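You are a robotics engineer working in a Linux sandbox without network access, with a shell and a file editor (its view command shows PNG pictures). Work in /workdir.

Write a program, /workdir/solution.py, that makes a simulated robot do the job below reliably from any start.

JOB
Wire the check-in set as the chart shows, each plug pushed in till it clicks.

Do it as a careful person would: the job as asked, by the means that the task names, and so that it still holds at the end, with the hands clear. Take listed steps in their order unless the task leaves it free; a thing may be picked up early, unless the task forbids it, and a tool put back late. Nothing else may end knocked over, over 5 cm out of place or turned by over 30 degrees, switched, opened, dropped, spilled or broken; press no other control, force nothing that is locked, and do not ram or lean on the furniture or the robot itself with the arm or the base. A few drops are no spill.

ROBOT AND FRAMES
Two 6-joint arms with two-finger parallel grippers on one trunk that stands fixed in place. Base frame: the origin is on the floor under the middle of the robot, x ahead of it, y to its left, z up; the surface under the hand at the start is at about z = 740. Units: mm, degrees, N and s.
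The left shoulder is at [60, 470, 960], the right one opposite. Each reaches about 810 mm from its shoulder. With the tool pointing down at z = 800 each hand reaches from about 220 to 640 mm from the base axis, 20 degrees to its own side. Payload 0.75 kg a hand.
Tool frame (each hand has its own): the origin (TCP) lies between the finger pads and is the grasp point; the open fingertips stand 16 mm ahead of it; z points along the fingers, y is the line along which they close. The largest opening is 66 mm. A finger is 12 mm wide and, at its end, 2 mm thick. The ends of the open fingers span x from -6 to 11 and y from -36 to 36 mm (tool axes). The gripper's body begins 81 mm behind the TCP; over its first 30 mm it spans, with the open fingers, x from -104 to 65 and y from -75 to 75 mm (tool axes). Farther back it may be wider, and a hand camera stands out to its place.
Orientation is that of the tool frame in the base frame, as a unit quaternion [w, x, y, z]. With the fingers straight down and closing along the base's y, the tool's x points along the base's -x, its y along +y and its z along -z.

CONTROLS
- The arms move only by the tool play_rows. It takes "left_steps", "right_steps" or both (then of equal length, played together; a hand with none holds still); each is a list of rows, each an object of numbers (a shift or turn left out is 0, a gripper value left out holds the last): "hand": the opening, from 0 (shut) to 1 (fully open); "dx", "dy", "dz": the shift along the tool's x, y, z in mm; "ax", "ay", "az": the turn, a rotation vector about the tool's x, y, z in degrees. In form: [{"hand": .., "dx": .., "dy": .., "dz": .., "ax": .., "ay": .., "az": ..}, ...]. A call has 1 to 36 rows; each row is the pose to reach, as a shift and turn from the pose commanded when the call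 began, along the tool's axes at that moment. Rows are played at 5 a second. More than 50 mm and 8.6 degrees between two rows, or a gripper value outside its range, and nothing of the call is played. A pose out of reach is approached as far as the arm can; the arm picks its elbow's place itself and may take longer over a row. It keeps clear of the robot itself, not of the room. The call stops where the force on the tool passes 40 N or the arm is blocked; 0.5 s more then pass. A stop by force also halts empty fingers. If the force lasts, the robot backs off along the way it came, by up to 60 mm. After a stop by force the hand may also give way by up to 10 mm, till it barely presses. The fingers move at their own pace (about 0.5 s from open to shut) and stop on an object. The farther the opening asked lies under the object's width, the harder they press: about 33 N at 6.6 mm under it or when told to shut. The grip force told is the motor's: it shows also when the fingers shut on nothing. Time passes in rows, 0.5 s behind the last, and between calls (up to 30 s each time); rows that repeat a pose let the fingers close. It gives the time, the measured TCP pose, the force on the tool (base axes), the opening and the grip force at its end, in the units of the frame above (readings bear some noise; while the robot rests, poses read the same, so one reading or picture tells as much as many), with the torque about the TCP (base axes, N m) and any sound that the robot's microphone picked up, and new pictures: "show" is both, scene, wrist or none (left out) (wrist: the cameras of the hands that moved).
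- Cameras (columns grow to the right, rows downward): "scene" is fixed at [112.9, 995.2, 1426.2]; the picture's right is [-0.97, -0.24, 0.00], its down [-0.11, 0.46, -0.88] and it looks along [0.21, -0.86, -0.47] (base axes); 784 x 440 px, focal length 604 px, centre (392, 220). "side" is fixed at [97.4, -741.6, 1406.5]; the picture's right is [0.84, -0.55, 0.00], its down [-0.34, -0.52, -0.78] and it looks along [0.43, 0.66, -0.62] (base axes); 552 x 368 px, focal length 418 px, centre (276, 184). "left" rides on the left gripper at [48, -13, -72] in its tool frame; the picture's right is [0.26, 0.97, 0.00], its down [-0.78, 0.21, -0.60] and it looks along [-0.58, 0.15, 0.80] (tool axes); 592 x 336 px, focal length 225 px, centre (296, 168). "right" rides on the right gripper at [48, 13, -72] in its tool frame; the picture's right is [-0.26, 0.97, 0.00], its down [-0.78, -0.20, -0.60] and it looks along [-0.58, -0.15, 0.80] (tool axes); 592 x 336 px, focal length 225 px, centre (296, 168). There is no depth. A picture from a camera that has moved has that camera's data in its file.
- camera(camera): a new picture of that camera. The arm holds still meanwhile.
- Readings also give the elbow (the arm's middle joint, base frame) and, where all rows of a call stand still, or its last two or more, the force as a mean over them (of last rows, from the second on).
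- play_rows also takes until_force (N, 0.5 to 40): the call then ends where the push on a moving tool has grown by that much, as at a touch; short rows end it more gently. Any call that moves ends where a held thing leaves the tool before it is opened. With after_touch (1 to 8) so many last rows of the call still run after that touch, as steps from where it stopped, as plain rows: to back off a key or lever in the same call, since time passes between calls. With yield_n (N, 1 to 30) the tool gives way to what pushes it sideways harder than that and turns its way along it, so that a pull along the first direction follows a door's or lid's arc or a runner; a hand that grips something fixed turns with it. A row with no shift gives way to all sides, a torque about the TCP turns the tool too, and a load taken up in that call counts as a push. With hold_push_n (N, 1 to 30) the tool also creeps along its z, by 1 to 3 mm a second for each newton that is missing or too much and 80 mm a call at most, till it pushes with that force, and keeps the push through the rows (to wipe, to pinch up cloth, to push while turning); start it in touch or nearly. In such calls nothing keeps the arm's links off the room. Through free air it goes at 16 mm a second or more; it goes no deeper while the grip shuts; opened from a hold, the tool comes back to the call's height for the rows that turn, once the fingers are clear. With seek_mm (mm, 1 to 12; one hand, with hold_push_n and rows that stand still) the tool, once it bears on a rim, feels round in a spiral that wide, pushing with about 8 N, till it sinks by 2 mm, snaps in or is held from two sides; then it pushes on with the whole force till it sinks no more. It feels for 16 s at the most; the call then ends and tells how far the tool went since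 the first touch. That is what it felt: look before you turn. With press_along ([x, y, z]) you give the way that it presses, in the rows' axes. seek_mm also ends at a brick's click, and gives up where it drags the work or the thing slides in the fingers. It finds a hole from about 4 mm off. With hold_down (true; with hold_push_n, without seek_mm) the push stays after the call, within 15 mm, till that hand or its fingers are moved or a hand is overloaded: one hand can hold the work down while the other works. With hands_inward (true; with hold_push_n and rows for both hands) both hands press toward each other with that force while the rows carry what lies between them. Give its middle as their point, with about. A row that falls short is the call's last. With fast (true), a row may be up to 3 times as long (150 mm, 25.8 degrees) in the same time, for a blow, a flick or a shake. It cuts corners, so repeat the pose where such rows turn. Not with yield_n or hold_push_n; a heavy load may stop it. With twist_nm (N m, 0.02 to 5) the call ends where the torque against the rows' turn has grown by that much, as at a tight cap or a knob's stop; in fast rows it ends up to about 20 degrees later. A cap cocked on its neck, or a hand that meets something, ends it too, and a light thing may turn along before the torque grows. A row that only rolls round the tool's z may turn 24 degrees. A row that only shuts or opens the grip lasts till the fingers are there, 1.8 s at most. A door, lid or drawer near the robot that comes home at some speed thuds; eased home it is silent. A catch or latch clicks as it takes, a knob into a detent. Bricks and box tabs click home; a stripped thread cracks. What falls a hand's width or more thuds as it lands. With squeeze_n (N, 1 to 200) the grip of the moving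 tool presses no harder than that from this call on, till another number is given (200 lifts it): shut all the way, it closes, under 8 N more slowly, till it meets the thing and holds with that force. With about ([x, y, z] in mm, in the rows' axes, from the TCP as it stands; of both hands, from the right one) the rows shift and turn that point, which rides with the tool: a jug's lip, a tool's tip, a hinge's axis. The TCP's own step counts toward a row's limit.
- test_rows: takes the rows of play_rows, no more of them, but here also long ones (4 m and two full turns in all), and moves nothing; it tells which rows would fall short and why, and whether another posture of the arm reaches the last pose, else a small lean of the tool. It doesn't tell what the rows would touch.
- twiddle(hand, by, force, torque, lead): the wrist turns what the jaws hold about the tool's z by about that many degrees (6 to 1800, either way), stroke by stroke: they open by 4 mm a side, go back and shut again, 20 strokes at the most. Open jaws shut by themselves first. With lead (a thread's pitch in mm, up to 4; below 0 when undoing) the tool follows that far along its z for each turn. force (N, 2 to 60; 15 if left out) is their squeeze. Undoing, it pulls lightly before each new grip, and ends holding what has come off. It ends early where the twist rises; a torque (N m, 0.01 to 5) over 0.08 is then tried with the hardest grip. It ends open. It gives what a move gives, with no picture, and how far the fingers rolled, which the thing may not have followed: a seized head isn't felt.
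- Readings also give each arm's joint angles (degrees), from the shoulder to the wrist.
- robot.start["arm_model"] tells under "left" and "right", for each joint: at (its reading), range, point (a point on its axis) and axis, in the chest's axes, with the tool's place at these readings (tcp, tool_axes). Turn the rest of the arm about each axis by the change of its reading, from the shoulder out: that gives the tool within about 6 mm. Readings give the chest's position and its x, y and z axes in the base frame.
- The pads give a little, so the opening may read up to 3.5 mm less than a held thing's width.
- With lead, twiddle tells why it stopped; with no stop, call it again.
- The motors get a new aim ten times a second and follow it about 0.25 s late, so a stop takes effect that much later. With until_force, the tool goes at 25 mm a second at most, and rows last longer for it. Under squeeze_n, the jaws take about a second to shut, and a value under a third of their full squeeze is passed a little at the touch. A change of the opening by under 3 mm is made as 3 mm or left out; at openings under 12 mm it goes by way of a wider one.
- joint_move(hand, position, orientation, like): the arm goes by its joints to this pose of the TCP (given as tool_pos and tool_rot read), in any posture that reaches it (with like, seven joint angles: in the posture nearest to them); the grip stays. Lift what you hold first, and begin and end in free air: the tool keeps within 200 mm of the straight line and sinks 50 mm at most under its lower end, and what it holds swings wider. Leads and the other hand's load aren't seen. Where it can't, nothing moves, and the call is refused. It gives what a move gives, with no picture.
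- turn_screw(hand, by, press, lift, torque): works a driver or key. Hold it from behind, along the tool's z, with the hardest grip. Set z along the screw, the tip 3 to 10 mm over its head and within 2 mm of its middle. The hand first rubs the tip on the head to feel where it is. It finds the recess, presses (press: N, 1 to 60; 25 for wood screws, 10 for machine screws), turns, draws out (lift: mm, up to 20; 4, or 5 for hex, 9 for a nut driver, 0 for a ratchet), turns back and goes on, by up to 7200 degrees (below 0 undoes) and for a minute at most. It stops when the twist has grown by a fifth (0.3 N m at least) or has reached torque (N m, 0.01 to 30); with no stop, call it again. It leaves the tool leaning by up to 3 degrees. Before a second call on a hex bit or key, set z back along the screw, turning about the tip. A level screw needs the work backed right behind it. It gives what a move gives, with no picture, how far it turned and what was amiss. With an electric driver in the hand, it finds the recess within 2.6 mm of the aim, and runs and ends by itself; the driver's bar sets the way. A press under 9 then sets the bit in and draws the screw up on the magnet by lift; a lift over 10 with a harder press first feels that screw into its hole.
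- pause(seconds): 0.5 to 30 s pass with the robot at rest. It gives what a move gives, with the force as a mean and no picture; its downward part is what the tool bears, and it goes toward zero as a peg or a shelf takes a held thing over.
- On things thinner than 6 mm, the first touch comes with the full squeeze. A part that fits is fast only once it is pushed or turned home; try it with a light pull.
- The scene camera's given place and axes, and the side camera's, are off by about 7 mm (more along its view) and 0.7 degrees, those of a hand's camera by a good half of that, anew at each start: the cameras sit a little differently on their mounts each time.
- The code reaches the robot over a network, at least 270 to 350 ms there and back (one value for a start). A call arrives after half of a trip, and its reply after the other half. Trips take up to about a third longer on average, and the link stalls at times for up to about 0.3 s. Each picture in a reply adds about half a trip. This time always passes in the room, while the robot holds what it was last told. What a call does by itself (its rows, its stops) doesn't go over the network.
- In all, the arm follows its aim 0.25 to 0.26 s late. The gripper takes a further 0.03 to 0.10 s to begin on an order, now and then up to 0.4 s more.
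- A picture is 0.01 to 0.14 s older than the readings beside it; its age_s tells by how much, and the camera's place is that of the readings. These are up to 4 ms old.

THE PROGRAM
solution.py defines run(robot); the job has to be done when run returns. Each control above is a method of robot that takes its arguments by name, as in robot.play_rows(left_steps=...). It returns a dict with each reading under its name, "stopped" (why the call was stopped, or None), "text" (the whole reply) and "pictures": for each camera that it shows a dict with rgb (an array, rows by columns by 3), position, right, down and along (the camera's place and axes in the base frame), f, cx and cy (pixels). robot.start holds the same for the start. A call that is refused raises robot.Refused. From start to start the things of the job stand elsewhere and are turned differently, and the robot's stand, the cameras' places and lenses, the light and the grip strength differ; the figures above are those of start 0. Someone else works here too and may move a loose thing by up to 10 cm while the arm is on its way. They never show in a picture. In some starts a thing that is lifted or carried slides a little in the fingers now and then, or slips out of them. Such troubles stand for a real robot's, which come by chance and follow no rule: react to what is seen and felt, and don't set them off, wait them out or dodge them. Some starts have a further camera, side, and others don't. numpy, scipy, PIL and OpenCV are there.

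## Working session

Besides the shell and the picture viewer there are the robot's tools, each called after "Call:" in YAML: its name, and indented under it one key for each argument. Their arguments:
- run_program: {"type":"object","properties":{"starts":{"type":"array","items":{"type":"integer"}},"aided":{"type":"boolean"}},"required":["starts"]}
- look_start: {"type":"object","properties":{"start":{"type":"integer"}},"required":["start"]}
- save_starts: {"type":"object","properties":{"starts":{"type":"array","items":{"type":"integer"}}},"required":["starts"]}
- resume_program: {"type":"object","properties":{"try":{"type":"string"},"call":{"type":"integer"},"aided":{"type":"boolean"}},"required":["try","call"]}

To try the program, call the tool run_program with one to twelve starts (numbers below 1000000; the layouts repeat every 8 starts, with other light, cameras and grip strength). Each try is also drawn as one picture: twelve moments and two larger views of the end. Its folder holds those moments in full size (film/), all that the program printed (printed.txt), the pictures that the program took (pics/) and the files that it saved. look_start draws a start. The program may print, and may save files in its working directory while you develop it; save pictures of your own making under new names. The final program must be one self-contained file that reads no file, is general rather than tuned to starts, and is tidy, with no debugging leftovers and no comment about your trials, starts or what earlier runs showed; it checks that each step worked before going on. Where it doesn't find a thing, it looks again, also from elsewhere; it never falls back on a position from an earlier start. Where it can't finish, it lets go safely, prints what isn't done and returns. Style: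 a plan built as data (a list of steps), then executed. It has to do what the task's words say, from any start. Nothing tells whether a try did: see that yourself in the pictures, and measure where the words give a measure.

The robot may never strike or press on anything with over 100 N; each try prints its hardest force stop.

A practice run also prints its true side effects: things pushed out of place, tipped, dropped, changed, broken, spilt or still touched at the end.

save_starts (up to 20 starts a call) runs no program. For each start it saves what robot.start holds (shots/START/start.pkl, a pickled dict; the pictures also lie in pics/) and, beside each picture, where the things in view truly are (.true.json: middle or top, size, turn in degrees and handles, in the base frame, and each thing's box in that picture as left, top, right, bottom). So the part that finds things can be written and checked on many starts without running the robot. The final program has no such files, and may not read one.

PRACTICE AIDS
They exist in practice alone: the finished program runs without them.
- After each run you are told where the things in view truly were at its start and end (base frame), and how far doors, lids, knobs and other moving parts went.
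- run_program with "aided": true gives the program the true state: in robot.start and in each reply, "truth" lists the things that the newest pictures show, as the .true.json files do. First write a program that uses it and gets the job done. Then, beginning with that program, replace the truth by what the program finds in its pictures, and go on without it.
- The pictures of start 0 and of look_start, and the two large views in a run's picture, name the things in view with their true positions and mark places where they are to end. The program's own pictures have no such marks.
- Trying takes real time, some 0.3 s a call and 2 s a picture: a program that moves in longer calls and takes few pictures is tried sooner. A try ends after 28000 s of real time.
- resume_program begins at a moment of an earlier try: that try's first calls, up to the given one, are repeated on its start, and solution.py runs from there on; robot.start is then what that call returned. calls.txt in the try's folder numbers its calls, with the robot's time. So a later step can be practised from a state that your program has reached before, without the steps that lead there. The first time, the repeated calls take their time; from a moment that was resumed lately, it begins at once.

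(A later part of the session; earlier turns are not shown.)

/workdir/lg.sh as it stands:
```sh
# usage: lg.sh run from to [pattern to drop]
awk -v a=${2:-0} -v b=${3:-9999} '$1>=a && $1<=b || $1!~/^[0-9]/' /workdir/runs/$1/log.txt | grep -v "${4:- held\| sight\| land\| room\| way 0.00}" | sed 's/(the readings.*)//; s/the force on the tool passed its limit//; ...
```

```bash
cd /workdir && for r in 021_start1; do sh lg.sh $r 31 9999 ' held\| sight\| land\| room\| way [0-9]\|lined\|None$\| seat\| rest' | cut -c1-80| head -60; done
```

```text
31 NOTE roll 1 blue[-113.1 -5.8 -34.8][9 1 0] right 10 [-113.1 -5.8 5.2]
37 opening 6.30
42 B blue[-112.3 -14.7 -34.6][ 8 1 -5] direct 0.00 0 0 left 27
48 opening 13.90
56 push 12 [11.3 0. 1.1] [-20.8, 11.6, 3.1] snap
60 NOTE roll -1 blue[-109.3 105.7 -34.7][25 2 2] left 0 [-109.3 105.7 5.3]
65 opening 5.90
71 FIBRE MODEM blue[-96.6 101.1 -34.7][21 2 -5] direct 0.00 0 0 left 18
76 opening 13.90
85 push 18 [12.1 0.6 -0.4] [-23.2, 2.9, 4.5] snap
90 NOTE roll -1 green[ -74. -171.9 -34.8][-13 1 -1] right 10 [-134. -231.9 5.2]
95 opening 6.50
100 CARD WRITER green[-138.7 -230.5 -34.4][-38 0 8] direct 0.00 0 0 right 27
109 opening 0.00
109 TROUBLE the fingers don't hold the plug alone
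114 CARD WRITER green[-121.9 -209.3 -34.4][-32 -2 7] direct 2.80 0 0 right 22
123 opening 14.00
131 push 12 [11.1 -0.5 -0.5] [-13.9, -1.6, 2.9] snap
cpu 28
```

```bash
cd /workdir && ls && cat build.sh && wc -l src/*.py && cat src/a_geom.py src/b_set.py
```

```text
__pycache__
an1.py
an2.py
an3.py
an4.py
an5.py
an6.py
an7.py
an8.py
an9.py
ba.py
build.sh
dev.py
ed.py
ex.py
fitfing.py
fitfont.py
fitplug.py
held.py
ins.py
kin.py
lg.sh
lib0.py
lib1.py
loc.pkl
loc2.pkl
mont.py
off.py
ortho.py
pics
plot.py
pu.py
runs
see.py
see2.py
shots
sm.sh
solution.py
src
src_v1
src_v2
st.py
start0
t1.py
t10.py
t11.py
t12.py
t13.py
t14.py
t15.py
t16.py
t17.py
t2.py
t3.py
t4.py
t5.py
t6.py
t7.py
t8.py
t9.py
v
views1.pkl
views3.pkl
x_dev.py
x_e1.py
x_e2.py
x_e3.py
x_lib.py
cd /workdir
if [ "$1" = final ]; then cat src/*.py | grep -v '# DEV$' > solution.py; else cat src/*.py x_dev.py $1 > solution.py; fi
python3 -m py_compile solution.py
  210 src/a_geom.py
  234 src/b_set.py
   47 src/c_fing.py
  245 src/d_plug.py
  229 src/e_arm.py
  453 src/f_hand.py
  334 src/g_plan.py
 1752 total
import contextlib
import functools
import itertools
from dataclasses import dataclass, field, replace

import cv2
import numpy as np
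from scipy.spatial.transform import Rotation

# ---------------------------------------------------------------------------
# Poses (4 x 4 matrices, mm) and cameras
# ---------------------------------------------------------------------------

DEG = np.pi / 180


def pose(position=(0, 0, 0), yaw=0.0, pitch=0.0, roll=0.0):
    """A pose from a place and angles in degrees; a positive pitch dips the x axis."""
    T = np.eye(4)
    T[:3, :3] = Rotation.from_euler("ZYX", [yaw, pitch, roll], degrees=True).as_matrix()
    T[:3, 3] = position
    return T


def angles(T):
    """Yaw, pitch and roll of a pose, in degrees."""
    return Rotation.from_matrix(T[:3, :3]).as_euler("ZYX", degrees=True)


def inv(T):
    out = np.eye(4)
    out[:3, :3] = T[:3, :3].T
    out[:3, 3] = -T[:3, :3].T @ T[:3, 3]
    return out


def apply(T, points):
    return np.asarray(points, float) @ T[:3, :3].T + T[:3, 3]


def from_twist(twist):
    """A pose from a shift (mm) and a rotation vector (radians)."""
    T = np.eye(4)
    T[:3, :3] = cv2.Rodrigues(np.asarray(twist[3:], float))[0]
    T[:3, 3] = twist[:3]
    return T


def to_twist(T):
    return np.r_[T[:3, 3], Rotation.from_matrix(T[:3, :3]).as_rotvec()]


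def spread(mm, degrees):
    """The covariance of a twist with these standard deviations."""
    return np.diag(np.r_[np.broadcast_to(mm, 3), np.broadcast_to(degrees, 3) * DEG] ** 2)


def block(xs, ys, zs):
    return np.array(list(itertools.product(xs, ys, zs)), float)


def lattice(xs, ys, z):
    return block(xs, ys, [z]).reshape(len(xs), len(ys), 3)


def level(T):
    return pose(T[:3, 3], yaw=angles(T)[0])


def distance(a, b):
    return np.linalg.norm(a[:3, 3] - b[:3, 3])


def cheapest(options, surcharge=lambda choice: 0):
    """The best of (cost, choice) pairs, or (inf, None). The surcharge is reckoned only where it can matter."""
    best = np.inf, None
    for cost, choice in sorted(options, key=lambda option: option[0]):
        if cost >= best[0]:
            break
        best = min(best, (cost + surcharge(choice), choice), key=lambda option: option[0])
    return best


class Picture:
    """A picture with its lens. Points are given in the camera's own frame."""

    def __init__(self, data):
        self.rgb = np.asarray(data["rgb"], np.float32)
        self.grey = self.rgb.mean(axis=2)
        self.shape = self.grey.shape
        self.f = float(data["f"])
        self.centre = np.array([data["cx"] - 0.5, data["cy"] - 0.5])
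        self.in_base = pose(data["position"])
        axes = np.column_stack([data["right"], data["down"], data["along"]])
        self.in_base[:3, :3] = Rotation.from_matrix(axes).as_matrix()

    def project(self, points):
        return self.f * points[..., :2] / np.maximum(points[..., 2:], 2.0) + self.centre

    def rays(self, pixels):
        flat = (np.asarray(pixels, float) - self.centre) / self.f
        return np.concatenate([flat, np.ones_like(flat[..., :1])], axis=-1)

    def cover(self, T, solids, grow=0):
        """The pixels hidden by convex solids whose frame has the pose T in the camera's."""
        mask = np.zeros(self.shape, np.uint8)
        for solid in solids:
            points = apply(T, solid)
            if points[:, 2].max() > 2:
                hull = cv2.convexHull(np.round(self.project(points) * 4).astype(np.int32))
                cv2.fillConvexPoly(mask, hull, 1, shift=2)
        return widen(mask, grow)

    def outline(self, T, solids, step=2.0):
        """Points along the outer outline of convex solids: in 3-D, as pixels, their normals and solids."""
        hulls = []
        for solid in solids:
            pixels = self.project(apply(T, solid))
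            order = cv2.convexHull(pixels.astype(np.float32), returnPoints=False)[:, 0]
            sides = np.roll(pixels[order], -1, axis=0) - pixels[order]
            lengths = np.linalg.norm(sides, axis=1) + 1e-9
            normals = sides[:, ::-1] * [1, -1] / lengths[:, None]
            hulls.append((solid[order], lengths, normals, (normals * pixels[order]).sum(axis=1)))
        found = []
        for index, (corners, lengths, normals, _) in enumerate(hulls):
            run = np.r_[0, np.cumsum(np.minimum(lengths, 600))]
            at = np.interp(np.arange(step / 2, run[-1], step), run, np.arange(len(run)))
            side, part = at.astype(int), (at % 1)[:, None]
            points = corners[side] * (1 - part) + np.roll(corners, -1, axis=0)[side] * part
            pixels = self.project(apply(T, points))
            keep = np.all((pixels > 2) & (pixels < np.array(self.shape[::-1]) - 3), axis=1)
            for other, (_, _, walls, offsets) in enumerate(hulls):
                if other != index:
                    keep &= (pixels @ walls.T - offsets).max(axis=1) > 1.0
            found.append((points[keep], pixels[keep], normals[side][keep], np.full(keep.sum(), index)))
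        return [np.concatenate(parts) for parts in zip(*found)]


@dataclass
class View:
    """A picture, the pixels that the hand leaves free, and the set's pose in the camera's frame."""

    picture: Picture
    free: np.ndarray
    T: np.ndarray

    def at(self, image, points):
        return sample(image, self.picture.project(apply(self.T, points)))


def widen(mask, pixels):
    disc = cv2.getStructuringElement(cv2.MORPH_ELLIPSE, (2 * pixels + 1,) * 2)
    return cv2.dilate(mask.astype(np.uint8), disc) > 0


def sample(image, pixels):
    """An image's values at a list or a grid of pixels; zero outside it."""
    pixels = np.asarray(pixels, np.float32)
    if not pixels.size:
        return np.zeros(pixels.shape[:-1] + image.shape[2:], np.float32)
    grid = np.clip(pixels if pixels.ndim == 3 else pixels[:, None], -9, 9999)
    values = cv2.remap(image.astype(np.float32, copy=False), grid, None, cv2.INTER_LINEAR)
    return values if pixels.ndim == 3 else values[:, 0]


def find_edges(image, pixels, normals, reach):
    """Where an image falls most steeply along each normal: the offset in pixels and the slope."""
    steps = np.arange(-reach - 1.5, reach + 1.6, 0.5)
    lines = pixels[:, None] + steps[:, None] * normals[:, None]
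    aside = (normals[:, ::-1] * [1, -1])[:, None]
    profile = sum(sample(image, lines + k * aside) for k in (-1, 0, 1)) / 3
    slope = (profile[:, :-4] - profile[:, 4:]) / 2
    best = np.argmax(slope[:, 1:-1] * (1 - 0.4 * (steps[3:-3] / reach) ** 2), axis=1) + 1
    before, peak, after = (slope[np.arange(len(best)), best + k] for k in (-1, 0, 1))
    fine = np.clip((after - before) / np.maximum(2 * (2 * peak - before - after), 1e-9), -1, 1)
    return steps[best + 2] + 0.5 * fine, peak


def fit_pose(picture, T, points, pixels, weights, prior, covariance):
    """Robustly refine T, the pose of a thing in the camera's frame, so that its points fall on the pixels.

    Each weight (1 x 2 or 2 x 2) turns a pixel error into standard deviations; the covariance is
    that of the prior pose, in the thing's frame. Gives the pose, its covariance and each point's error.
    """
    stiffness = np.linalg.inv(covariance)
    hessian = stiffness
    for _ in range(6):
        seen = apply(T, points)
        depth = np.maximum(seen[:, 2], 2.0)
        lens = np.zeros((len(points), 2, 3))
        lens[:, 0, 0] = lens[:, 1, 1] = picture.f / depth
        lens[:, :, 2] = -picture.f * seen[:, :2] / depth[:, None] ** 2
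        shift = weights @ lens @ T[:3, :3]
        jacobian = np.concatenate([shift, np.cross(points[:, None], shift)], axis=2)
        error = (weights @ (pixels - picture.project(seen))[..., None])[..., 0]
        trust = 1 / (1 + (error ** 2).sum(axis=1) / 3)
        hessian = stiffness + np.einsum("n,nki,nkj->ij", trust, jacobian, jacobian)
        pull = np.einsum("n,nki,nk->i", trust, jacobian, error) + stiffness @ to_twist(inv(T) @ prior)
        T = T @ from_twist(np.linalg.solve(hessian, pull))
    error = (weights @ (pixels - picture.project(apply(T, points)))[..., None])[..., 0]
    return T, np.linalg.inv(hessian), np.linalg.norm(error, axis=1)


def tool_pose(reading, side):
    w, x, y, z = reading[side + "_tool_rot"]
    T = pose(reading[side + "_tool_pos"])
    T[:3, :3] = Rotation.from_quat([x, y, z, w]).as_matrix()
    return T


# ---------------------------------------------------------------------------
# What the set and the chart look like
#
# Set frame: the origin lies amid the router's ports, x runs into the boxes,
# y to the left and z up. A drawing's (u, v) is (-y, z) in the plane x = 0.
# ---------------------------------------------------------------------------

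# Bold capitals as advance and pen strokes (x, y, x, y, ...), in hundredths of the type size.
FONT = {
    "A": (72, [11, 4, 34, 64, 38, 64, 61, 4], [20, 23, 52, 23]),
    "B": (72, [13, 5, 13, 63, 45, 63, 56, 57, 56, 45, 44, 35, 14, 35], [44, 35, 59, 28, 60, 14, 48, 6, 13, 5]),
    "C": (72, [61, 51, 53, 62, 38, 65, 21, 60, 11, 44, 11, 25, 21, 9, 38, 4, 53, 8, 62, 19]),
    "D": (72, [13, 5, 13, 63, 38, 63, 54, 56, 61, 42, 61, 27, 54, 13, 38, 6, 13, 5]),
    "E": (67, [56, 63, 13, 63, 13, 5, 58, 5], [14, 35, 53, 35]),
    "F": (61, [53, 63, 13, 63, 13, 4], [14, 31, 51, 31]),
    "G": (78, [62, 52, 54, 62, 39, 65, 21, 60, 11, 44, 11, 25, 21, 9, 39, 4, 54, 7, 65, 14, 65, 30, 46, 30]),
    "H": (72, [14, 4, 14, 65], [58, 4, 58, 65], [14, 35, 58, 35]),
    "I": (28, [14, 4, 14, 65]),
    "K": (72, [14, 4, 14, 65], [57, 65, 16, 27], [31, 38, 60, 4]),
    "L": (61, [13, 65, 13, 5, 53, 5]),
    "M": (83, [13, 4, 13, 64, 19, 64, 42, 5, 64, 64, 70, 64, 70, 4]),
    "N": (72, [13, 4, 13, 64, 17, 64, 55, 5, 59, 5, 59, 65]),
    "O": (78, [39, 65, 21, 60, 11, 44, 11, 25, 21, 9, 39, 4, 57, 9, 67, 25, 67, 44, 57, 60, 39, 65]),
    "R": (72, [13, 4, 13, 63, 47, 63, 59, 55, 59, 41, 46, 32, 14, 32], [42, 31, 60, 4]),
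    "S": (67, [54, 54, 47, 63, 33, 65, 19, 62, 12, 51, 19, 40, 47, 31, 56, 20, 49, 8, 33, 4, 18, 7, 10, 16]),
    "T": (61, [6, 63, 55, 63], [31, 63, 31, 4]),
    "U": (72, [13, 65, 13, 22, 20, 9, 36, 4, 52, 9, 59, 22, 59, 65]),
    "W": (94, [8, 65, 24, 5, 28, 5, 47, 64, 66, 5, 70, 5, 86, 65]),
    " ": (28,),
}

# Name: middle (u), half width, top (v), shade of the case and of its print, size and baseline of the name.
BOXES = {
    "FIBRE MODEM": (-290.0, 45, 54, 0.80, 0.10, 11.33, 39.2),
    "DOOR LOCK HUB": (-174.5, 41, 73, 0.35, 0.75, 8.68, 59.8),
    "GUEST ROUTER": (0.0, 99, 44, 0.08, 0.75, 13.55, 28.15),
    "NOISE METER": (174.5, 41, 64, 0.80, 0.10, 10.74, 48.9),
    "CARD WRITER": (289.0, 44, 49, 0.22, 0.75, 11.27, 33.9),
}
# Name: its box, middle (u), and the label above it with size and baseline.
SOCKETS = {
    "FIBRE MODEM": ("FIBRE MODEM", -290.0, "OUT", 13.0, 13.9),
    "DOOR LOCK HUB": ("DOOR LOCK HUB", -174.5, "NET", 13.6, 13.85),
    "A": ("GUEST ROUTER", -66.0, "A", 20.3, 11.4),
    "B": ("GUEST ROUTER", -22.0, "B", 20.2, 11.4),
    "C": ("GUEST ROUTER", 22.0, "C", 19.5, 11.5),
    "D": ("GUEST ROUTER", 66.0, "D", 20.2, 11.4),
    "NOISE METER": ("NOISE METER", 174.5, "NET", 13.6, 13.85),
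    "CARD WRITER": ("CARD WRITER", 289.0, "NET", 13.6, 13.85),
}
TABLE = -41.5  # height of the table top in the set frame
CASES = [block([0, 88], [-u - half, -u + half], [-29, top]) for u, half, top, *_ in BOXES.values()]
BOARD = block([-4, 95], [-372, 372], [TABLE, -29])
CHART = pose([247.5, 0, 152.6], pitch=30)  # about where the chart leans behind the boxes
CHART_ROWS = (41.6, -8.9, -59.4, -109.9)


def socket_pose(name):
    return pose([0, -SOCKETS[name][1], 0])


class Drawing:
    """A flat thing drawn in shades of grey, with a mask of where its look is known."""

    def __init__(self, half_width, bottom, top, scale):
        self.scale, self.left, self.top = scale, -half_width, top
        self.shade = np.zeros((round((top - bottom) * scale), round(2 * half_width * scale)), np.uint8)
        self.known = np.zeros_like(self.shade)
        self.shrunk = {}

    def pixels(self, u, v):
        return np.column_stack([(np.ravel(u) - self.left), (self.top - np.ravel(v))]) * self.scale - 0.5

    def patch(self, u, v, half_width, half_height, shade, layer=None):
        (left, top), (right, bottom) = np.round(
            self.pixels([u - half_width, u + half_width], [v + half_height, v - half_height]) + 0.5).astype(int)
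        (self.shade if layer is None else layer)[top:bottom, left:right] = 255 * shade

    def write(self, text, u, baseline, size, shade):
        pen = -sum(FONT[letter][0] for letter in text) / 2
        for letter in text:
            advance, *strokes = FONT[letter]
            for stroke in map(np.array, strokes):
                line = self.pixels(u + (stroke[::2] + pen) * size / 100, baseline + stroke[1::2] * size / 100)
                cv2.polylines(self.shade, [np.round(line * 16).astype(np.int32)], False, 255 * shade,
                              max(1, round(size * self.scale / 8)), cv2.LINE_AA, 4)
            pen += advance

    def shrink(self, factor):
        """Shade and mask at a coarser scale, and the matrix from their pixels to points in the drawing's frame."""
        if factor not in self.shrunk:
            layers = cv2.resize(np.dstack([self.shade, self.known]), None, fx=1 / factor, fy=1 / factor,
                                interpolation=cv2.INTER_AREA).astype(np.float32) / 255
            mm = factor / self.scale
            to_space = np.array([[0, 0, 0], [-mm, 0, -self.left - mm / 2], [0, -mm, self.top - mm / 2], [0, 0, 1]])
            self.shrunk[factor] = layers, to_space
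        return self.shrunk[factor]

    def render(self, picture, T):
        """Shade and mask as a camera would see them, T being the drawing's pose in its frame."""
        mm_per_pixel = np.hypot(*inv(T)[[0, 2], 3]) / picture.f
        layers, to_space = self.shrink(int(np.clip(round(0.6 * mm_per_pixel * self.scale), 2, 10)))
        lens = np.array([[2 * picture.f, 0, 2 * picture.centre[0] + 0.5],
                         [0, 2 * picture.f, 2 * picture.centre[1] + 0.5], [0, 0, 1]])
        height, width = picture.shape
        seen = cv2.warpPerspective(layers, lens @ T[:3] @ to_space, (2 * width, 2 * height))
        seen = cv2.resize(seen, (width, height), interpolation=cv2.INTER_AREA)
        facing = picture.rays(np.dstack(np.meshgrid(range(width), range(height)))) @ T[:3, 0]
        return seen[..., 0], (seen[..., 1] > 0.99) & (facing > 0.2)


def draw_fronts():
    fronts = Drawing(370, -42, 78, scale=10)
    fronts.patch(0, 18, 370, 60, 0.5)
    for name, (u, half, top, case, ink, size, baseline) in BOXES.items():
        fronts.patch(u, (top - 28) / 2, half, (top + 28) / 2, case)
        fronts.patch(u, (top - 28) / 2, half - 2.5, (top + 28) / 2 - 3, 1, fronts.known)
        fronts.write(name, u, baseline, size, ink)
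    for box, u, label, size, baseline in SOCKETS.values():
        fronts.write(label, u, baseline, size, BOXES[box][4])
        fronts.patch(u, 0, 7.1, 5.3, 0.5)
        fronts.patch(u, 0, 6.4, 4.6, 0.06)
    return fronts


def draw_chart(names=("",) * 4, ports=("",) * 4):
    """The chart's form, with the given device names and port letters in its rows."""
    chart = Drawing(210, -148.5, 148.5, scale=4)
    chart.patch(0, 0, 210, 148.5, 0.85)
    chart.patch(150.3, -18.3, 41, 118.3, 0.1)
    chart.patch(156, -18.3, 50, 126, 1, chart.known)
    chart.patch(-128, -34, 74, 100, 1, chart.known)
    chart.write("GUEST", 150.3, 85.4, 16.4, 0.85)
    chart.write("ROUTER", 150.3, 68.2, 16.4, 0.85)
    for v, name, port in zip(CHART_ROWS, names, ports):
        chart.patch(-126, v, 67.2, 18, 0.1)
        chart.patch(-126, v, 66.2, 17, 0.85)
        chart.patch(29, v, 88, 4.2, 0.45)
        chart.patch(127.5, v, 11, 11, 0.45)
        chart.patch(26, v - 4, 82, 10, 1, chart.known)
        if name:
            size = 11750 / sum(FONT[letter][0] for letter in name)
            chart.write(name, -126, v - 0.344 * size, size, 0.1)
            chart.write(port, 164.5, v - 16.3, 47, 0.85)
        else:
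            chart.patch(-126, v, 58, 5, 0.5)
            chart.patch(164.5, v, 14, 16, 0.5)
            chart.patch(-126, v, 61, 9, 0, chart.known)
            chart.patch(164.5, v, 20, 20, 0, chart.known)
    return chart


def detail(image, mask, fine, coarse):
    """The band of an image between two blurs, reckoned from the masked pixels alone."""
    mask = mask.astype(np.float32)
    blurs = [cv2.GaussianBlur(image * mask, (0, 0), s) / (cv2.GaussianBlur(mask, (0, 0), s) + 1e-4)
             for s in (fine, coarse)]
    return (blurs[0] - blurs[1]) * mask


def search(picture, free, drawing, planes, factor, margin):
    """Slide a drawing over candidate planes (poses in the camera's frame); gives the best score and pose."""
    layers, to_space = drawing.shrink(factor)
    mm = factor / drawing.scale
    template = detail(layers[..., 0], np.ones(layers.shape[:2]), 0.7, 3)
    across, up = (round(m / mm) for m in margin)
    columns, rows = np.meshgrid(range(-across, template.shape[1] + across), range(-up, template.shape[0] + up))
    grid = np.dstack([columns, rows, np.ones_like(rows)]) @ to_space[:3].T
    best = (-1.0, None)
    for plane in planes:
        pixels = picture.project(apply(plane, grid))
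        mask = sample(free, pixels) > 0.99
        flat = detail(sample(picture.grey, pixels), mask, 0.7, 3)
        energy = [cv2.matchTemplate(a, b, cv2.TM_CCORR) for a, b in
                  ((flat ** 2, np.ones_like(template)), (mask.astype(np.float32), template ** 2))]
        floor = 0.4 * (template ** 2).sum()
        scores = cv2.matchTemplate(flat, template, cv2.TM_CCORR) / np.sqrt(
            np.maximum(energy[0], 1e3) * np.maximum(energy[1], floor))
        _, score, _, (column, row) = cv2.minMaxLoc(scores)
        if score > best[0]:
            best = score, plane @ pose([0, (across - column) * mm, (up - row) * mm])
    return best


def match_tiles(picture, free, drawing, T, size, reach):
    """Match small tiles of a picture to the drawing as seen at T; gives points, pixels and weights."""
    shade, known = drawing.render(picture, T)
    mask = known & free
    real = detail(picture.grey, mask, 0.8, 5)
    model = np.pad(detail(shade, mask if reach <= 3 else known, 1.1, 5), reach)
    down, across = np.gradient(np.pad(cv2.GaussianBlur(shade, (0, 0), 1.1), reach, mode="edge"))
    energy = (across ** 2 + down ** 2)[reach:-reach, reach:-reach] * mask
    camera = inv(T)
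    found = []
    for top, left in itertools.product(*(range(0, n - size // 2, size // 2) for n in picture.shape)):
        tile = np.s_[top:top + size, left:left + size]
        inside = mask[tile]
        if energy[tile].sum() < 0.04 or inside.sum() < 90:
            continue
        height, width = inside.shape
        window = model[top:top + height + 2 * reach, left:left + width + 2 * reach]
        norms = cv2.matchTemplate(window ** 2, inside.astype(np.float32), cv2.TM_CCORR)
        scores = cv2.matchTemplate(window, real[tile], cv2.TM_CCORR) / np.sqrt(
            np.maximum(norms, 0.03) * ((real[tile] ** 2).sum() + 1))
        _, score, _, (column, row) = cv2.minMaxLoc(scores)
        if score < 0.6:
            continue
        there = np.s_[top + row:top + row + height, left + column:left + column + width]
        slopes = np.column_stack([across[there][inside], down[there][inside]])
        expected, values = model[there][inside], real[tile][inside]
        error = values * (expected @ expected) / (expected @ values) - expected
        tensor = slopes.T @ slopes + 1e-3 * np.eye(2)
        fine = np.clip(np.linalg.solve(tensor, slopes.T @ error), -1, 1)
        covariance = 30 * np.mean((error - slopes @ fine) ** 2) * np.linalg.inv(tensor)
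        covariance += np.eye(2) * (0.12 * reach) ** 2
        strength = (slopes ** 2).sum(axis=1) + 1e-12
        pixel = strength @ np.argwhere(inside)[:, ::-1] / strength.sum() + [left, top]
        ray = camera[:3, :3] @ picture.rays(pixel + [column - reach, row - reach] + fine)
        found.append((camera[:3, 3] - ray * camera[0, 3] / ray[0], pixel,
                      np.linalg.cholesky(np.linalg.inv(covariance)).T))
    return [np.array(part) for part in zip(*found)]


def align(picture, free, drawing, prior, covariance, reaches):
    """Refine a drawing's pose in the camera's frame; gives it, its covariance and the count of tiles that agree."""
    T, result = prior, (prior, covariance, 0)
    for reach in reaches:
        matches = match_tiles(picture, free, drawing, T, 28 if reach <= 3 else 44, reach)
        if matches:
            T, uncertainty, errors = fit_pose(picture, T, *matches, prior, covariance)
            result = T, uncertainty, int((errors < 2).sum())
    return result
```

```bash
cd /workdir && cat src/c_fing.py src/d_plug.py
```

```text
# ---------------------------------------------------------------------------
# The fingers in the hand's own camera
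# ---------------------------------------------------------------------------

FULL_OPENING = 66.0
PAD = np.array([3.0, 0, 10.0])  # where a plug's middle is held, in the tool frame
FINGER_TIP = np.r_[block([-0.6, 9.0], [0, 1.83], [15.6]),
                   [[-21.7, 5.7, -42], [-21.7, 8.7, -42], [20.6, 6.3, -42], [20.6, 27.1, -42]]]
FINGER_KNUCKLE = np.array([[17.95 + 10.2 * np.cos(a), y, z + 10.2 * np.sin(a)]
                           for a in np.linspace(-100, 100, 11) * DEG for y, z in ((7.0, -51.2), (26.1, -49.9))])
FINGER_ROOT = np.r_[block([-21.7, 18], [6.3, 24], [-42]), block([-25, 18], [8.5, 24], [-70])]


def fingers(opening, parts=(FINGER_TIP, FINGER_KNUCKLE, FINGER_ROOT)):
    """Both fingers as convex solids in the tool frame."""
    return [(part + [0, opening / 2, 0]) * [1, sign, 1] for part in parts for sign in (1, -1)]


def fit_fingers(shots, stated):
    """The tool's pose in its camera's frame, from the dark fingers' outline in (picture, opening) pairs.

    Also gives the share of the fingertips' outline that was found where it should be.
    """
    def contrast(T):
        total = 0.0
        for (picture, _), (points, _, normals, part) in zip(shots, outlines):
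            pixels = picture.project(apply(T, points[part < 2]))
            inner, outer = (sample(picture.grey, pixels + k * normals[part < 2]) for k in (-4, 4))
            total += np.clip(outer - inner, 0, 60).sum()
        return total

    outlines = [picture.outline(stated, fingers(opening), 8) for picture, opening in shots]
    offsets = block(np.arange(-8, 9, 2), np.arange(-10, 11, 2), np.arange(-12, 13, 3))
    T = max((pose(offset) @ stated for offset in offsets), key=contrast)
    for reach in (16, 10, 6, 3, 3):
        found, expected = [], 0
        for picture, opening in shots:
            points, pixels, normals, part = picture.outline(T, fingers(opening), 4)
            offset, slope = find_edges(-picture.grey, pixels, normals, reach)
            good = (slope > 8) & (part < 4)
            found.append([a[good] for a in (points, pixels + offset[:, None] * normals, normals, part)])
            expected += (part < 2).sum()
        points, pixels, normals, part = (np.concatenate(parts) for parts in zip(*found))
        T, _, errors = fit_pose(shots[0][0], T, points, pixels, normals[:, None] * 4 / reach, stated, spread(5, 0.25))
    return T, np.sum((errors < 1.5) & (part < 2)) / expected


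# ---------------------------------------------------------------------------
# Plugs. A plug's frame lies in the middle of its body, x toward its nose, z toward its contacts.
# ---------------------------------------------------------------------------

def rounded_block(half_sizes, radius):
    corner = block([0, 1], [0, 1], [0, 1])[1:]
    corner = np.array(half_sizes) - radius + radius * corner / np.linalg.norm(corner, axis=1)[:, None]
    return np.concatenate([corner * signs for signs in block([-1, 1], [-1, 1], [-1, 1])])


def ring(x, radius):
    return np.array([[x, radius * np.cos(a), radius * np.sin(a)] for a in np.arange(0, 360, 22.5) * DEG])


BODY = rounded_block([13.8, 7.5, 7.0], 2.0)
BOOT = np.r_[ring(-13.8, 4.8), ring(-23.5, 3.0)]
NOSE = block([13.8, 25.0], [-5.8, 5.8], [-4.0, 4.0])
PLUG = [BODY, BOOT, NOSE]
STUB = np.r_[ring(-23.5, 2.3), ring(-33, 2.3), ring(-43, 2.3)]  # the first, straight piece of its cable
TIP = np.array([25.0, 0, 0])
SEAT_DEPTH = 11.0  # how far the tip is in when the plug has clicked
LEAD_LENGTH = 390
LEAD_SPAN = 305  # the farthest that a lead's plugs lie apart without pulling at each other
LYING = TABLE + 7
ALOFT = LYING + 8  # a plug above this rests on something other than the table
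TOP = lattice(np.arange(-330, 100, 2), np.arange(-560, 561, 2), LYING)  # where a plug may lie

# Name: its chroma, and a mix of red, green and blue in which it stands out.
COLOURS = {
    "blue": ((-0.58, 0.8), (-0.8, -0.1, 1.0)),
    "red": ((1.25, -0.05), (1.0, -0.7, -0.4)),
    "green": ((-0.85, -0.5), (-0.7, 1.0, -0.3)),
    "yellow": ((0.12, -0.95), (0.45, 0.4, -1.0)),
}


@dataclass(eq=False)
class Plug:
    colour: str
    pose: np.ndarray
    doubt: np.ndarray = None  # the covariance of its place


def plugged(socket, depth=SEAT_DEPTH):
    """The pose of a plug whose tip is that deep in a socket."""
    return socket_pose(socket) @ pose([depth, 0, 0] - TIP)


def chroma(rgb):
    logs = np.log(rgb + 10)
    return logs[..., ::2] - logs[..., 1:2]


def colour_masks(view):
    """For each colour, the pixels that have it; the table's own tint is the reference."""
    tints = chroma(cv2.GaussianBlur(view.picture.rgb, (0, 0), 0.8))
    table = lattice(np.arange(-260, -20, 8), np.arange(-480, 480, 8), TABLE)
    seen = view.at(view.free, table) > 0.99
    if seen.sum() > 30:
        tints = tints - np.median(view.at(tints, table)[seen], axis=0)
    strength = np.linalg.norm(tints, axis=2)
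    masks = {}
    for colour, (tint, _) in COLOURS.items():
        full = np.linalg.norm(tint)
        along = tints @ np.float32(tint / full)
        masks[colour] = (along > 0.45 * full) & (along > 0.85 * strength) & view.free
    return masks


def fit_plug(picture, free, colour, prior, covariance, reaches):
    """Refine a plug's pose in the camera's frame by its outline.

    Gives the pose, its covariance and the share of the outline in view that was found.
    """
    image = np.maximum(picture.rgb @ np.float32(COLOURS[colour][1]), 0)
    T, uncertainty, share = prior, covariance, 0.0
    for reach in reaches:
        points, pixels, normals, _ = picture.outline(T, [BODY, BOOT], 1.5)
        shown = (sample(free, pixels) > 0.99) & (points[:, 0] > BOOT[:, 0].min() + 0.1)
        if shown.sum() < 12:
            return prior, covariance, 0.0
        offset, slope = find_edges(image, pixels, normals, reach)
        good = shown & (slope > 4)
        T, uncertainty, errors = fit_pose(picture, T, points[good], (pixels + offset[:, None] * normals)[good],
                                          normals[good, None] * 2.5 / reach, prior, covariance)
        share = np.sum(errors < 1.3) / shown.sum()
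    return T, uncertainty, share


def likeness(view, mask, place, shifts):
    """How much a colour mask looks like a plug at a place, for each of some shifts in the plug's frame.

    The mask is 1 where the colour is, -1 where it is not and 0 where the view is blocked.
    """
    picture, T = view.picture, view.T @ place
    scale = picture.f / max(T[2, 3], 40)
    points, pixels, normals, _ = picture.outline(T, [BODY, BOOT], 2 * scale)
    rim = points[:, 0] > BOOT[:, 0].min() + 0.1
    if rim.sum() < 22:
        return np.zeros(len(shifts))
    moves = (picture.project(apply(T, shifts)) - picture.project(T[:3, 3]))[:, None]
    inner, outer = (sample(mask, (pixels + k * normals)[rim] + moves) for k in (-2 * scale, 1.5 + 1.5 * scale))
    tail, core, nose = (sample(mask, picture.project(apply(T, part)) + moves) for part in (
        block([-26, -23, -20], [0], [0]), block([-9, -3, 3, 9], [-4, 0, 4], [0]), block([22, 24], [-2, 0, 2], [2])))
    edge = (np.maximum(inner, 0) * np.maximum(-outer, 0)).mean(axis=1) / (0.25 + 0.75 * abs(inner * outer).mean(axis=1))
    return edge * (core >= 0).mean(axis=1) + 0.075 * (tail.mean(axis=1) - nose.mean(axis=1) - 2)


def signed_mask(view, masks, colour):
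    """1 where a colour is, -1 where it is not, and 0 where the hand or another lead blocks the view."""
    free = view.free & ~widen(np.any([mask for name, mask in masks.items() if name != colour], axis=0), 1)
    return np.float32(free * np.where(masks[colour], 1, -1))


def plug_near(view, mask, colour, spot):
    """How clearly a plug shows near a spot, from 0 to 2, and its pose."""
    shifts = block(np.arange(-12, 13, 2), np.arange(-4, 5, 2), [0])
    scores = np.array([likeness(view, mask, pose(spot, yaw), shifts) for yaw in range(0, 360, 12)])
    turn, shift = np.unravel_index(scores.argmax(), scores.shape)
    if scores.max() < 0.35:
        return 0, None
    guess = view.T @ pose(spot, 12 * turn) @ pose(shifts[shift])
    doubt = spread([4, 4, 2], [4, 3, 10]) if spot[2] < ALOFT else spread(5, [4, 8, 10])
    T, _, share = fit_plug(view.picture, mask != 0, colour, guess, doubt, (6, 4, 2, 2) if guess[2, 3] < 190 else (3, 2))
    place = inv(view.T) @ T
    score = likeness(view, mask, place, np.zeros((1, 3)))[0]
    return (score + share) * (score > 0.45 and share > 0.6), place


def find_plugs(view, masks, colour, hints):
    """The loose plugs of one colour, on the table or caught above it, the clearest first; hints are likely places."""
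    mask, eye = signed_mask(view, masks, colour), inv(view.T)[:3, 3]

    def on_ray(point, z):
        return eye + (point - eye) * (z - eye[2]) / (point[2] - eye[2])

    width = 2 * cv2.distanceTransform((view.at(mask, TOP) > 0).astype(np.uint8), cv2.DIST_L2, 5)
    width = cv2.blur(width, (3, 3))
    spots = []
    while width.max() > 4 and len(spots) < 10:
        spots.append((TOP[np.unravel_index(width.argmax(), width.shape)], (0, 12, 24, 36) if width.max() > 7 else (0,)))
        width[np.linalg.norm(TOP - spots[-1][0], axis=2) < 15] = 0
    spots += [(hint, (0,)) for hint in hints if all(np.linalg.norm(hint - spot) > 5 for spot, _ in spots)]
    found = []
    for spot, heights in spots:
        for height in heights:
            score, place = plug_near(view, mask, colour, on_ray(spot, spot[2] + height))
            if score > (1.6 if height else 0):
                found.append((score - 0.2 * (place[2, 3] > ALOFT), place))
            if score > 1.7:
                break
    plugs = []
    for _, place in sorted(found, key=lambda item: -item[0]):
        if all(np.linalg.norm(on_ray(place[:3, 3], plug.pose[2, 3]) - plug.pose[:3, 3]) > 14 for plug in plugs):
            plugs.append(Plug(colour, place))
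            plugs[-1].score = _  # DEV
    return plugs


def settle_range(plug, view, earlier):
    """A picture tells a plug's bearing well and its range poorly: take that from the table or an earlier sight."""
    place = plug.pose[:3, 3]
    ray = place - inv(view.T)[:3, 3]
    height, mm = (LYING, 1.5) if place[2] < ALOFT else (place[2], 8)
    expected, doubt = np.r_[place[:2], height], np.diag([50, 50, mm]) ** 2
    for old in earlier:
        if old.doubt is not None and np.linalg.norm(np.cross(old.pose[:3, 3] - place, ray)) < 4 * np.linalg.norm(ray):
            expected, doubt = old.pose[:3, 3], old.doubt + 0.5 * np.eye(3)
    gain = doubt @ np.linalg.inv(doubt + 0.04 ** 2 * np.outer(ray, ray) + 0.005 ** 2 * (ray @ ray) * np.eye(3))
    plug.pose[:3, 3], plug.doubt = expected + gain @ (place - expected), doubt - gain @ doubt


def depth_in(view, socket, colour):
    """How deep a view shows a plug of that colour to sit in a socket; zero if there is none."""
    mask, fits = colour_masks(view)[colour], [(0, 0)]
    for depth, dip in ((SEAT_DEPTH, 0), (4, -5)):
        expected = view.T @ plugged(socket, depth) @ pose(TIP, pitch=dip) @ pose(-TIP)
        T, _, share = fit_plug(view.picture, view.free, colour, expected, spread([5, 1, 0.7], 2), (6, 4, 2, 2))
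        place = inv(view.T) @ T
        if share > 0.55 and view.at(mask, apply(place, block([-8, 0, 8], [-3, 3], [0]))).mean() > 0.6:
            fits.append((share + 0.01 * dip, apply(place, TIP)[0]))
    log(' seat', socket, np.array(fits[1:]).ravel())  # DEV
    return max(fits)[1]


def cable_path(one, other):
    """Points of the curve that a lead takes between two plug poses, seen from above."""
    t = np.linspace(0, 1, 60)[:, None]
    for reach in range(20, 400, 10):
        a, b, c, d = (apply(end, [-back, 0, 0])[:2] for end, back in ((one, 0), (one, reach), (other, reach), (other, 0)))
        path = (1 - t) ** 3 * a + 3 * t * (1 - t) ** 2 * b + 3 * t ** 2 * (1 - t) * c + t ** 3 * d
        if np.linalg.norm(np.diff(path, axis=0), axis=1).sum() > LEAD_LENGTH:
            break
    return path


# ---------------------------------------------------------------------------
# Reading the chart
# ---------------------------------------------------------------------------

def assign(scores, choices):
    """One choice for each row of scores, none twice, and how far that leads the next best way."""
    ranked = sorted(((scores[range(len(order)), order].sum(), order)
                     for order in itertools.permutations(range(len(choices)))), reverse=True)
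    return [choices[i] for i in ranked[0][1]], ranked[0][0] - ranked[1][0]


def read_chart(view):
    """The chart's rows as (device, colour, port), or None if it can't be read with certainty."""
    picture, form = view.picture, draw_chart()
    planes = [view.T @ pose([x, 0, 0]) @ CHART for x in range(-40, 41, 20)]
    _, T = search(picture, view.free, form, planes, 12, (150, 30))
    T, _, tiles = align(picture, view.free, form, T, spread(15, 4), (8, 3, 2))
    if tiles < 20:
        return None
    layers, to_space = form.shrink(4)
    rows, columns = np.indices(layers.shape[:2])
    face, sheet = np.dstack([columns, rows, np.ones_like(rows)]) @ to_space[:3].T, View(picture, view.free, T)
    shown, rgb = sheet.at(view.free, face) > 0.99, sheet.at(picture.rgb, face)
    real = detail(rgb.mean(axis=2), shown, 0.5, 6)

    def cell(u, v, half_width, half_height):
        (column, row), = np.round(form.pixels(u, v) / form.scale).astype(int)
        return np.s_[row - half_height:row + half_height, column - half_width:column + half_width]

    def match(model, u, v, half_width, half_height):
        return cv2.matchTemplate(real[cell(u, v, half_width + 3, half_height + 3)],
                                 model[cell(u, v, half_width, half_height)], cv2.TM_CCOEFF_NORMED).max()

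    if min(shown[cell(u, v, half, 12)].mean() for v in CHART_ROWS for u, half in ((-126, 50), (164.5, 16))) < 0.85:
        return None
    devices = [name for name in SOCKETS if name in BOXES]
    ports = [name for name in SOCKETS if name not in BOXES]
    models = [detail(draw_chart([name] * 4, [port] * 4).shrink(4)[0][..., 0], np.ones(shown.shape), 1.5, 6)
              for name, port in zip(devices, ports)]
    tints = (chroma(rgb) - np.median(chroma(rgb[shown]), axis=0)) * shown[..., None]
    bars = np.array([tints[cell(35, v, 80, 2)].mean(axis=(0, 1)) for v in CHART_ROWS])
    columns, leads = zip(
        assign(np.array([[match(model, -126, v, 61, 8) for model in models] for v in CHART_ROWS]), devices),
        assign(bars @ np.array([tint for tint, _ in COLOURS.values()]).T, list(COLOURS)),
        assign(np.array([[match(model, 164.5, v, 19, 19) for model in models] for v in CHART_ROWS]), ports))
    log('chart', tiles, np.array(leads))  # DEV
    return list(zip(*columns)) if min(leads) > 0.12 else None
```

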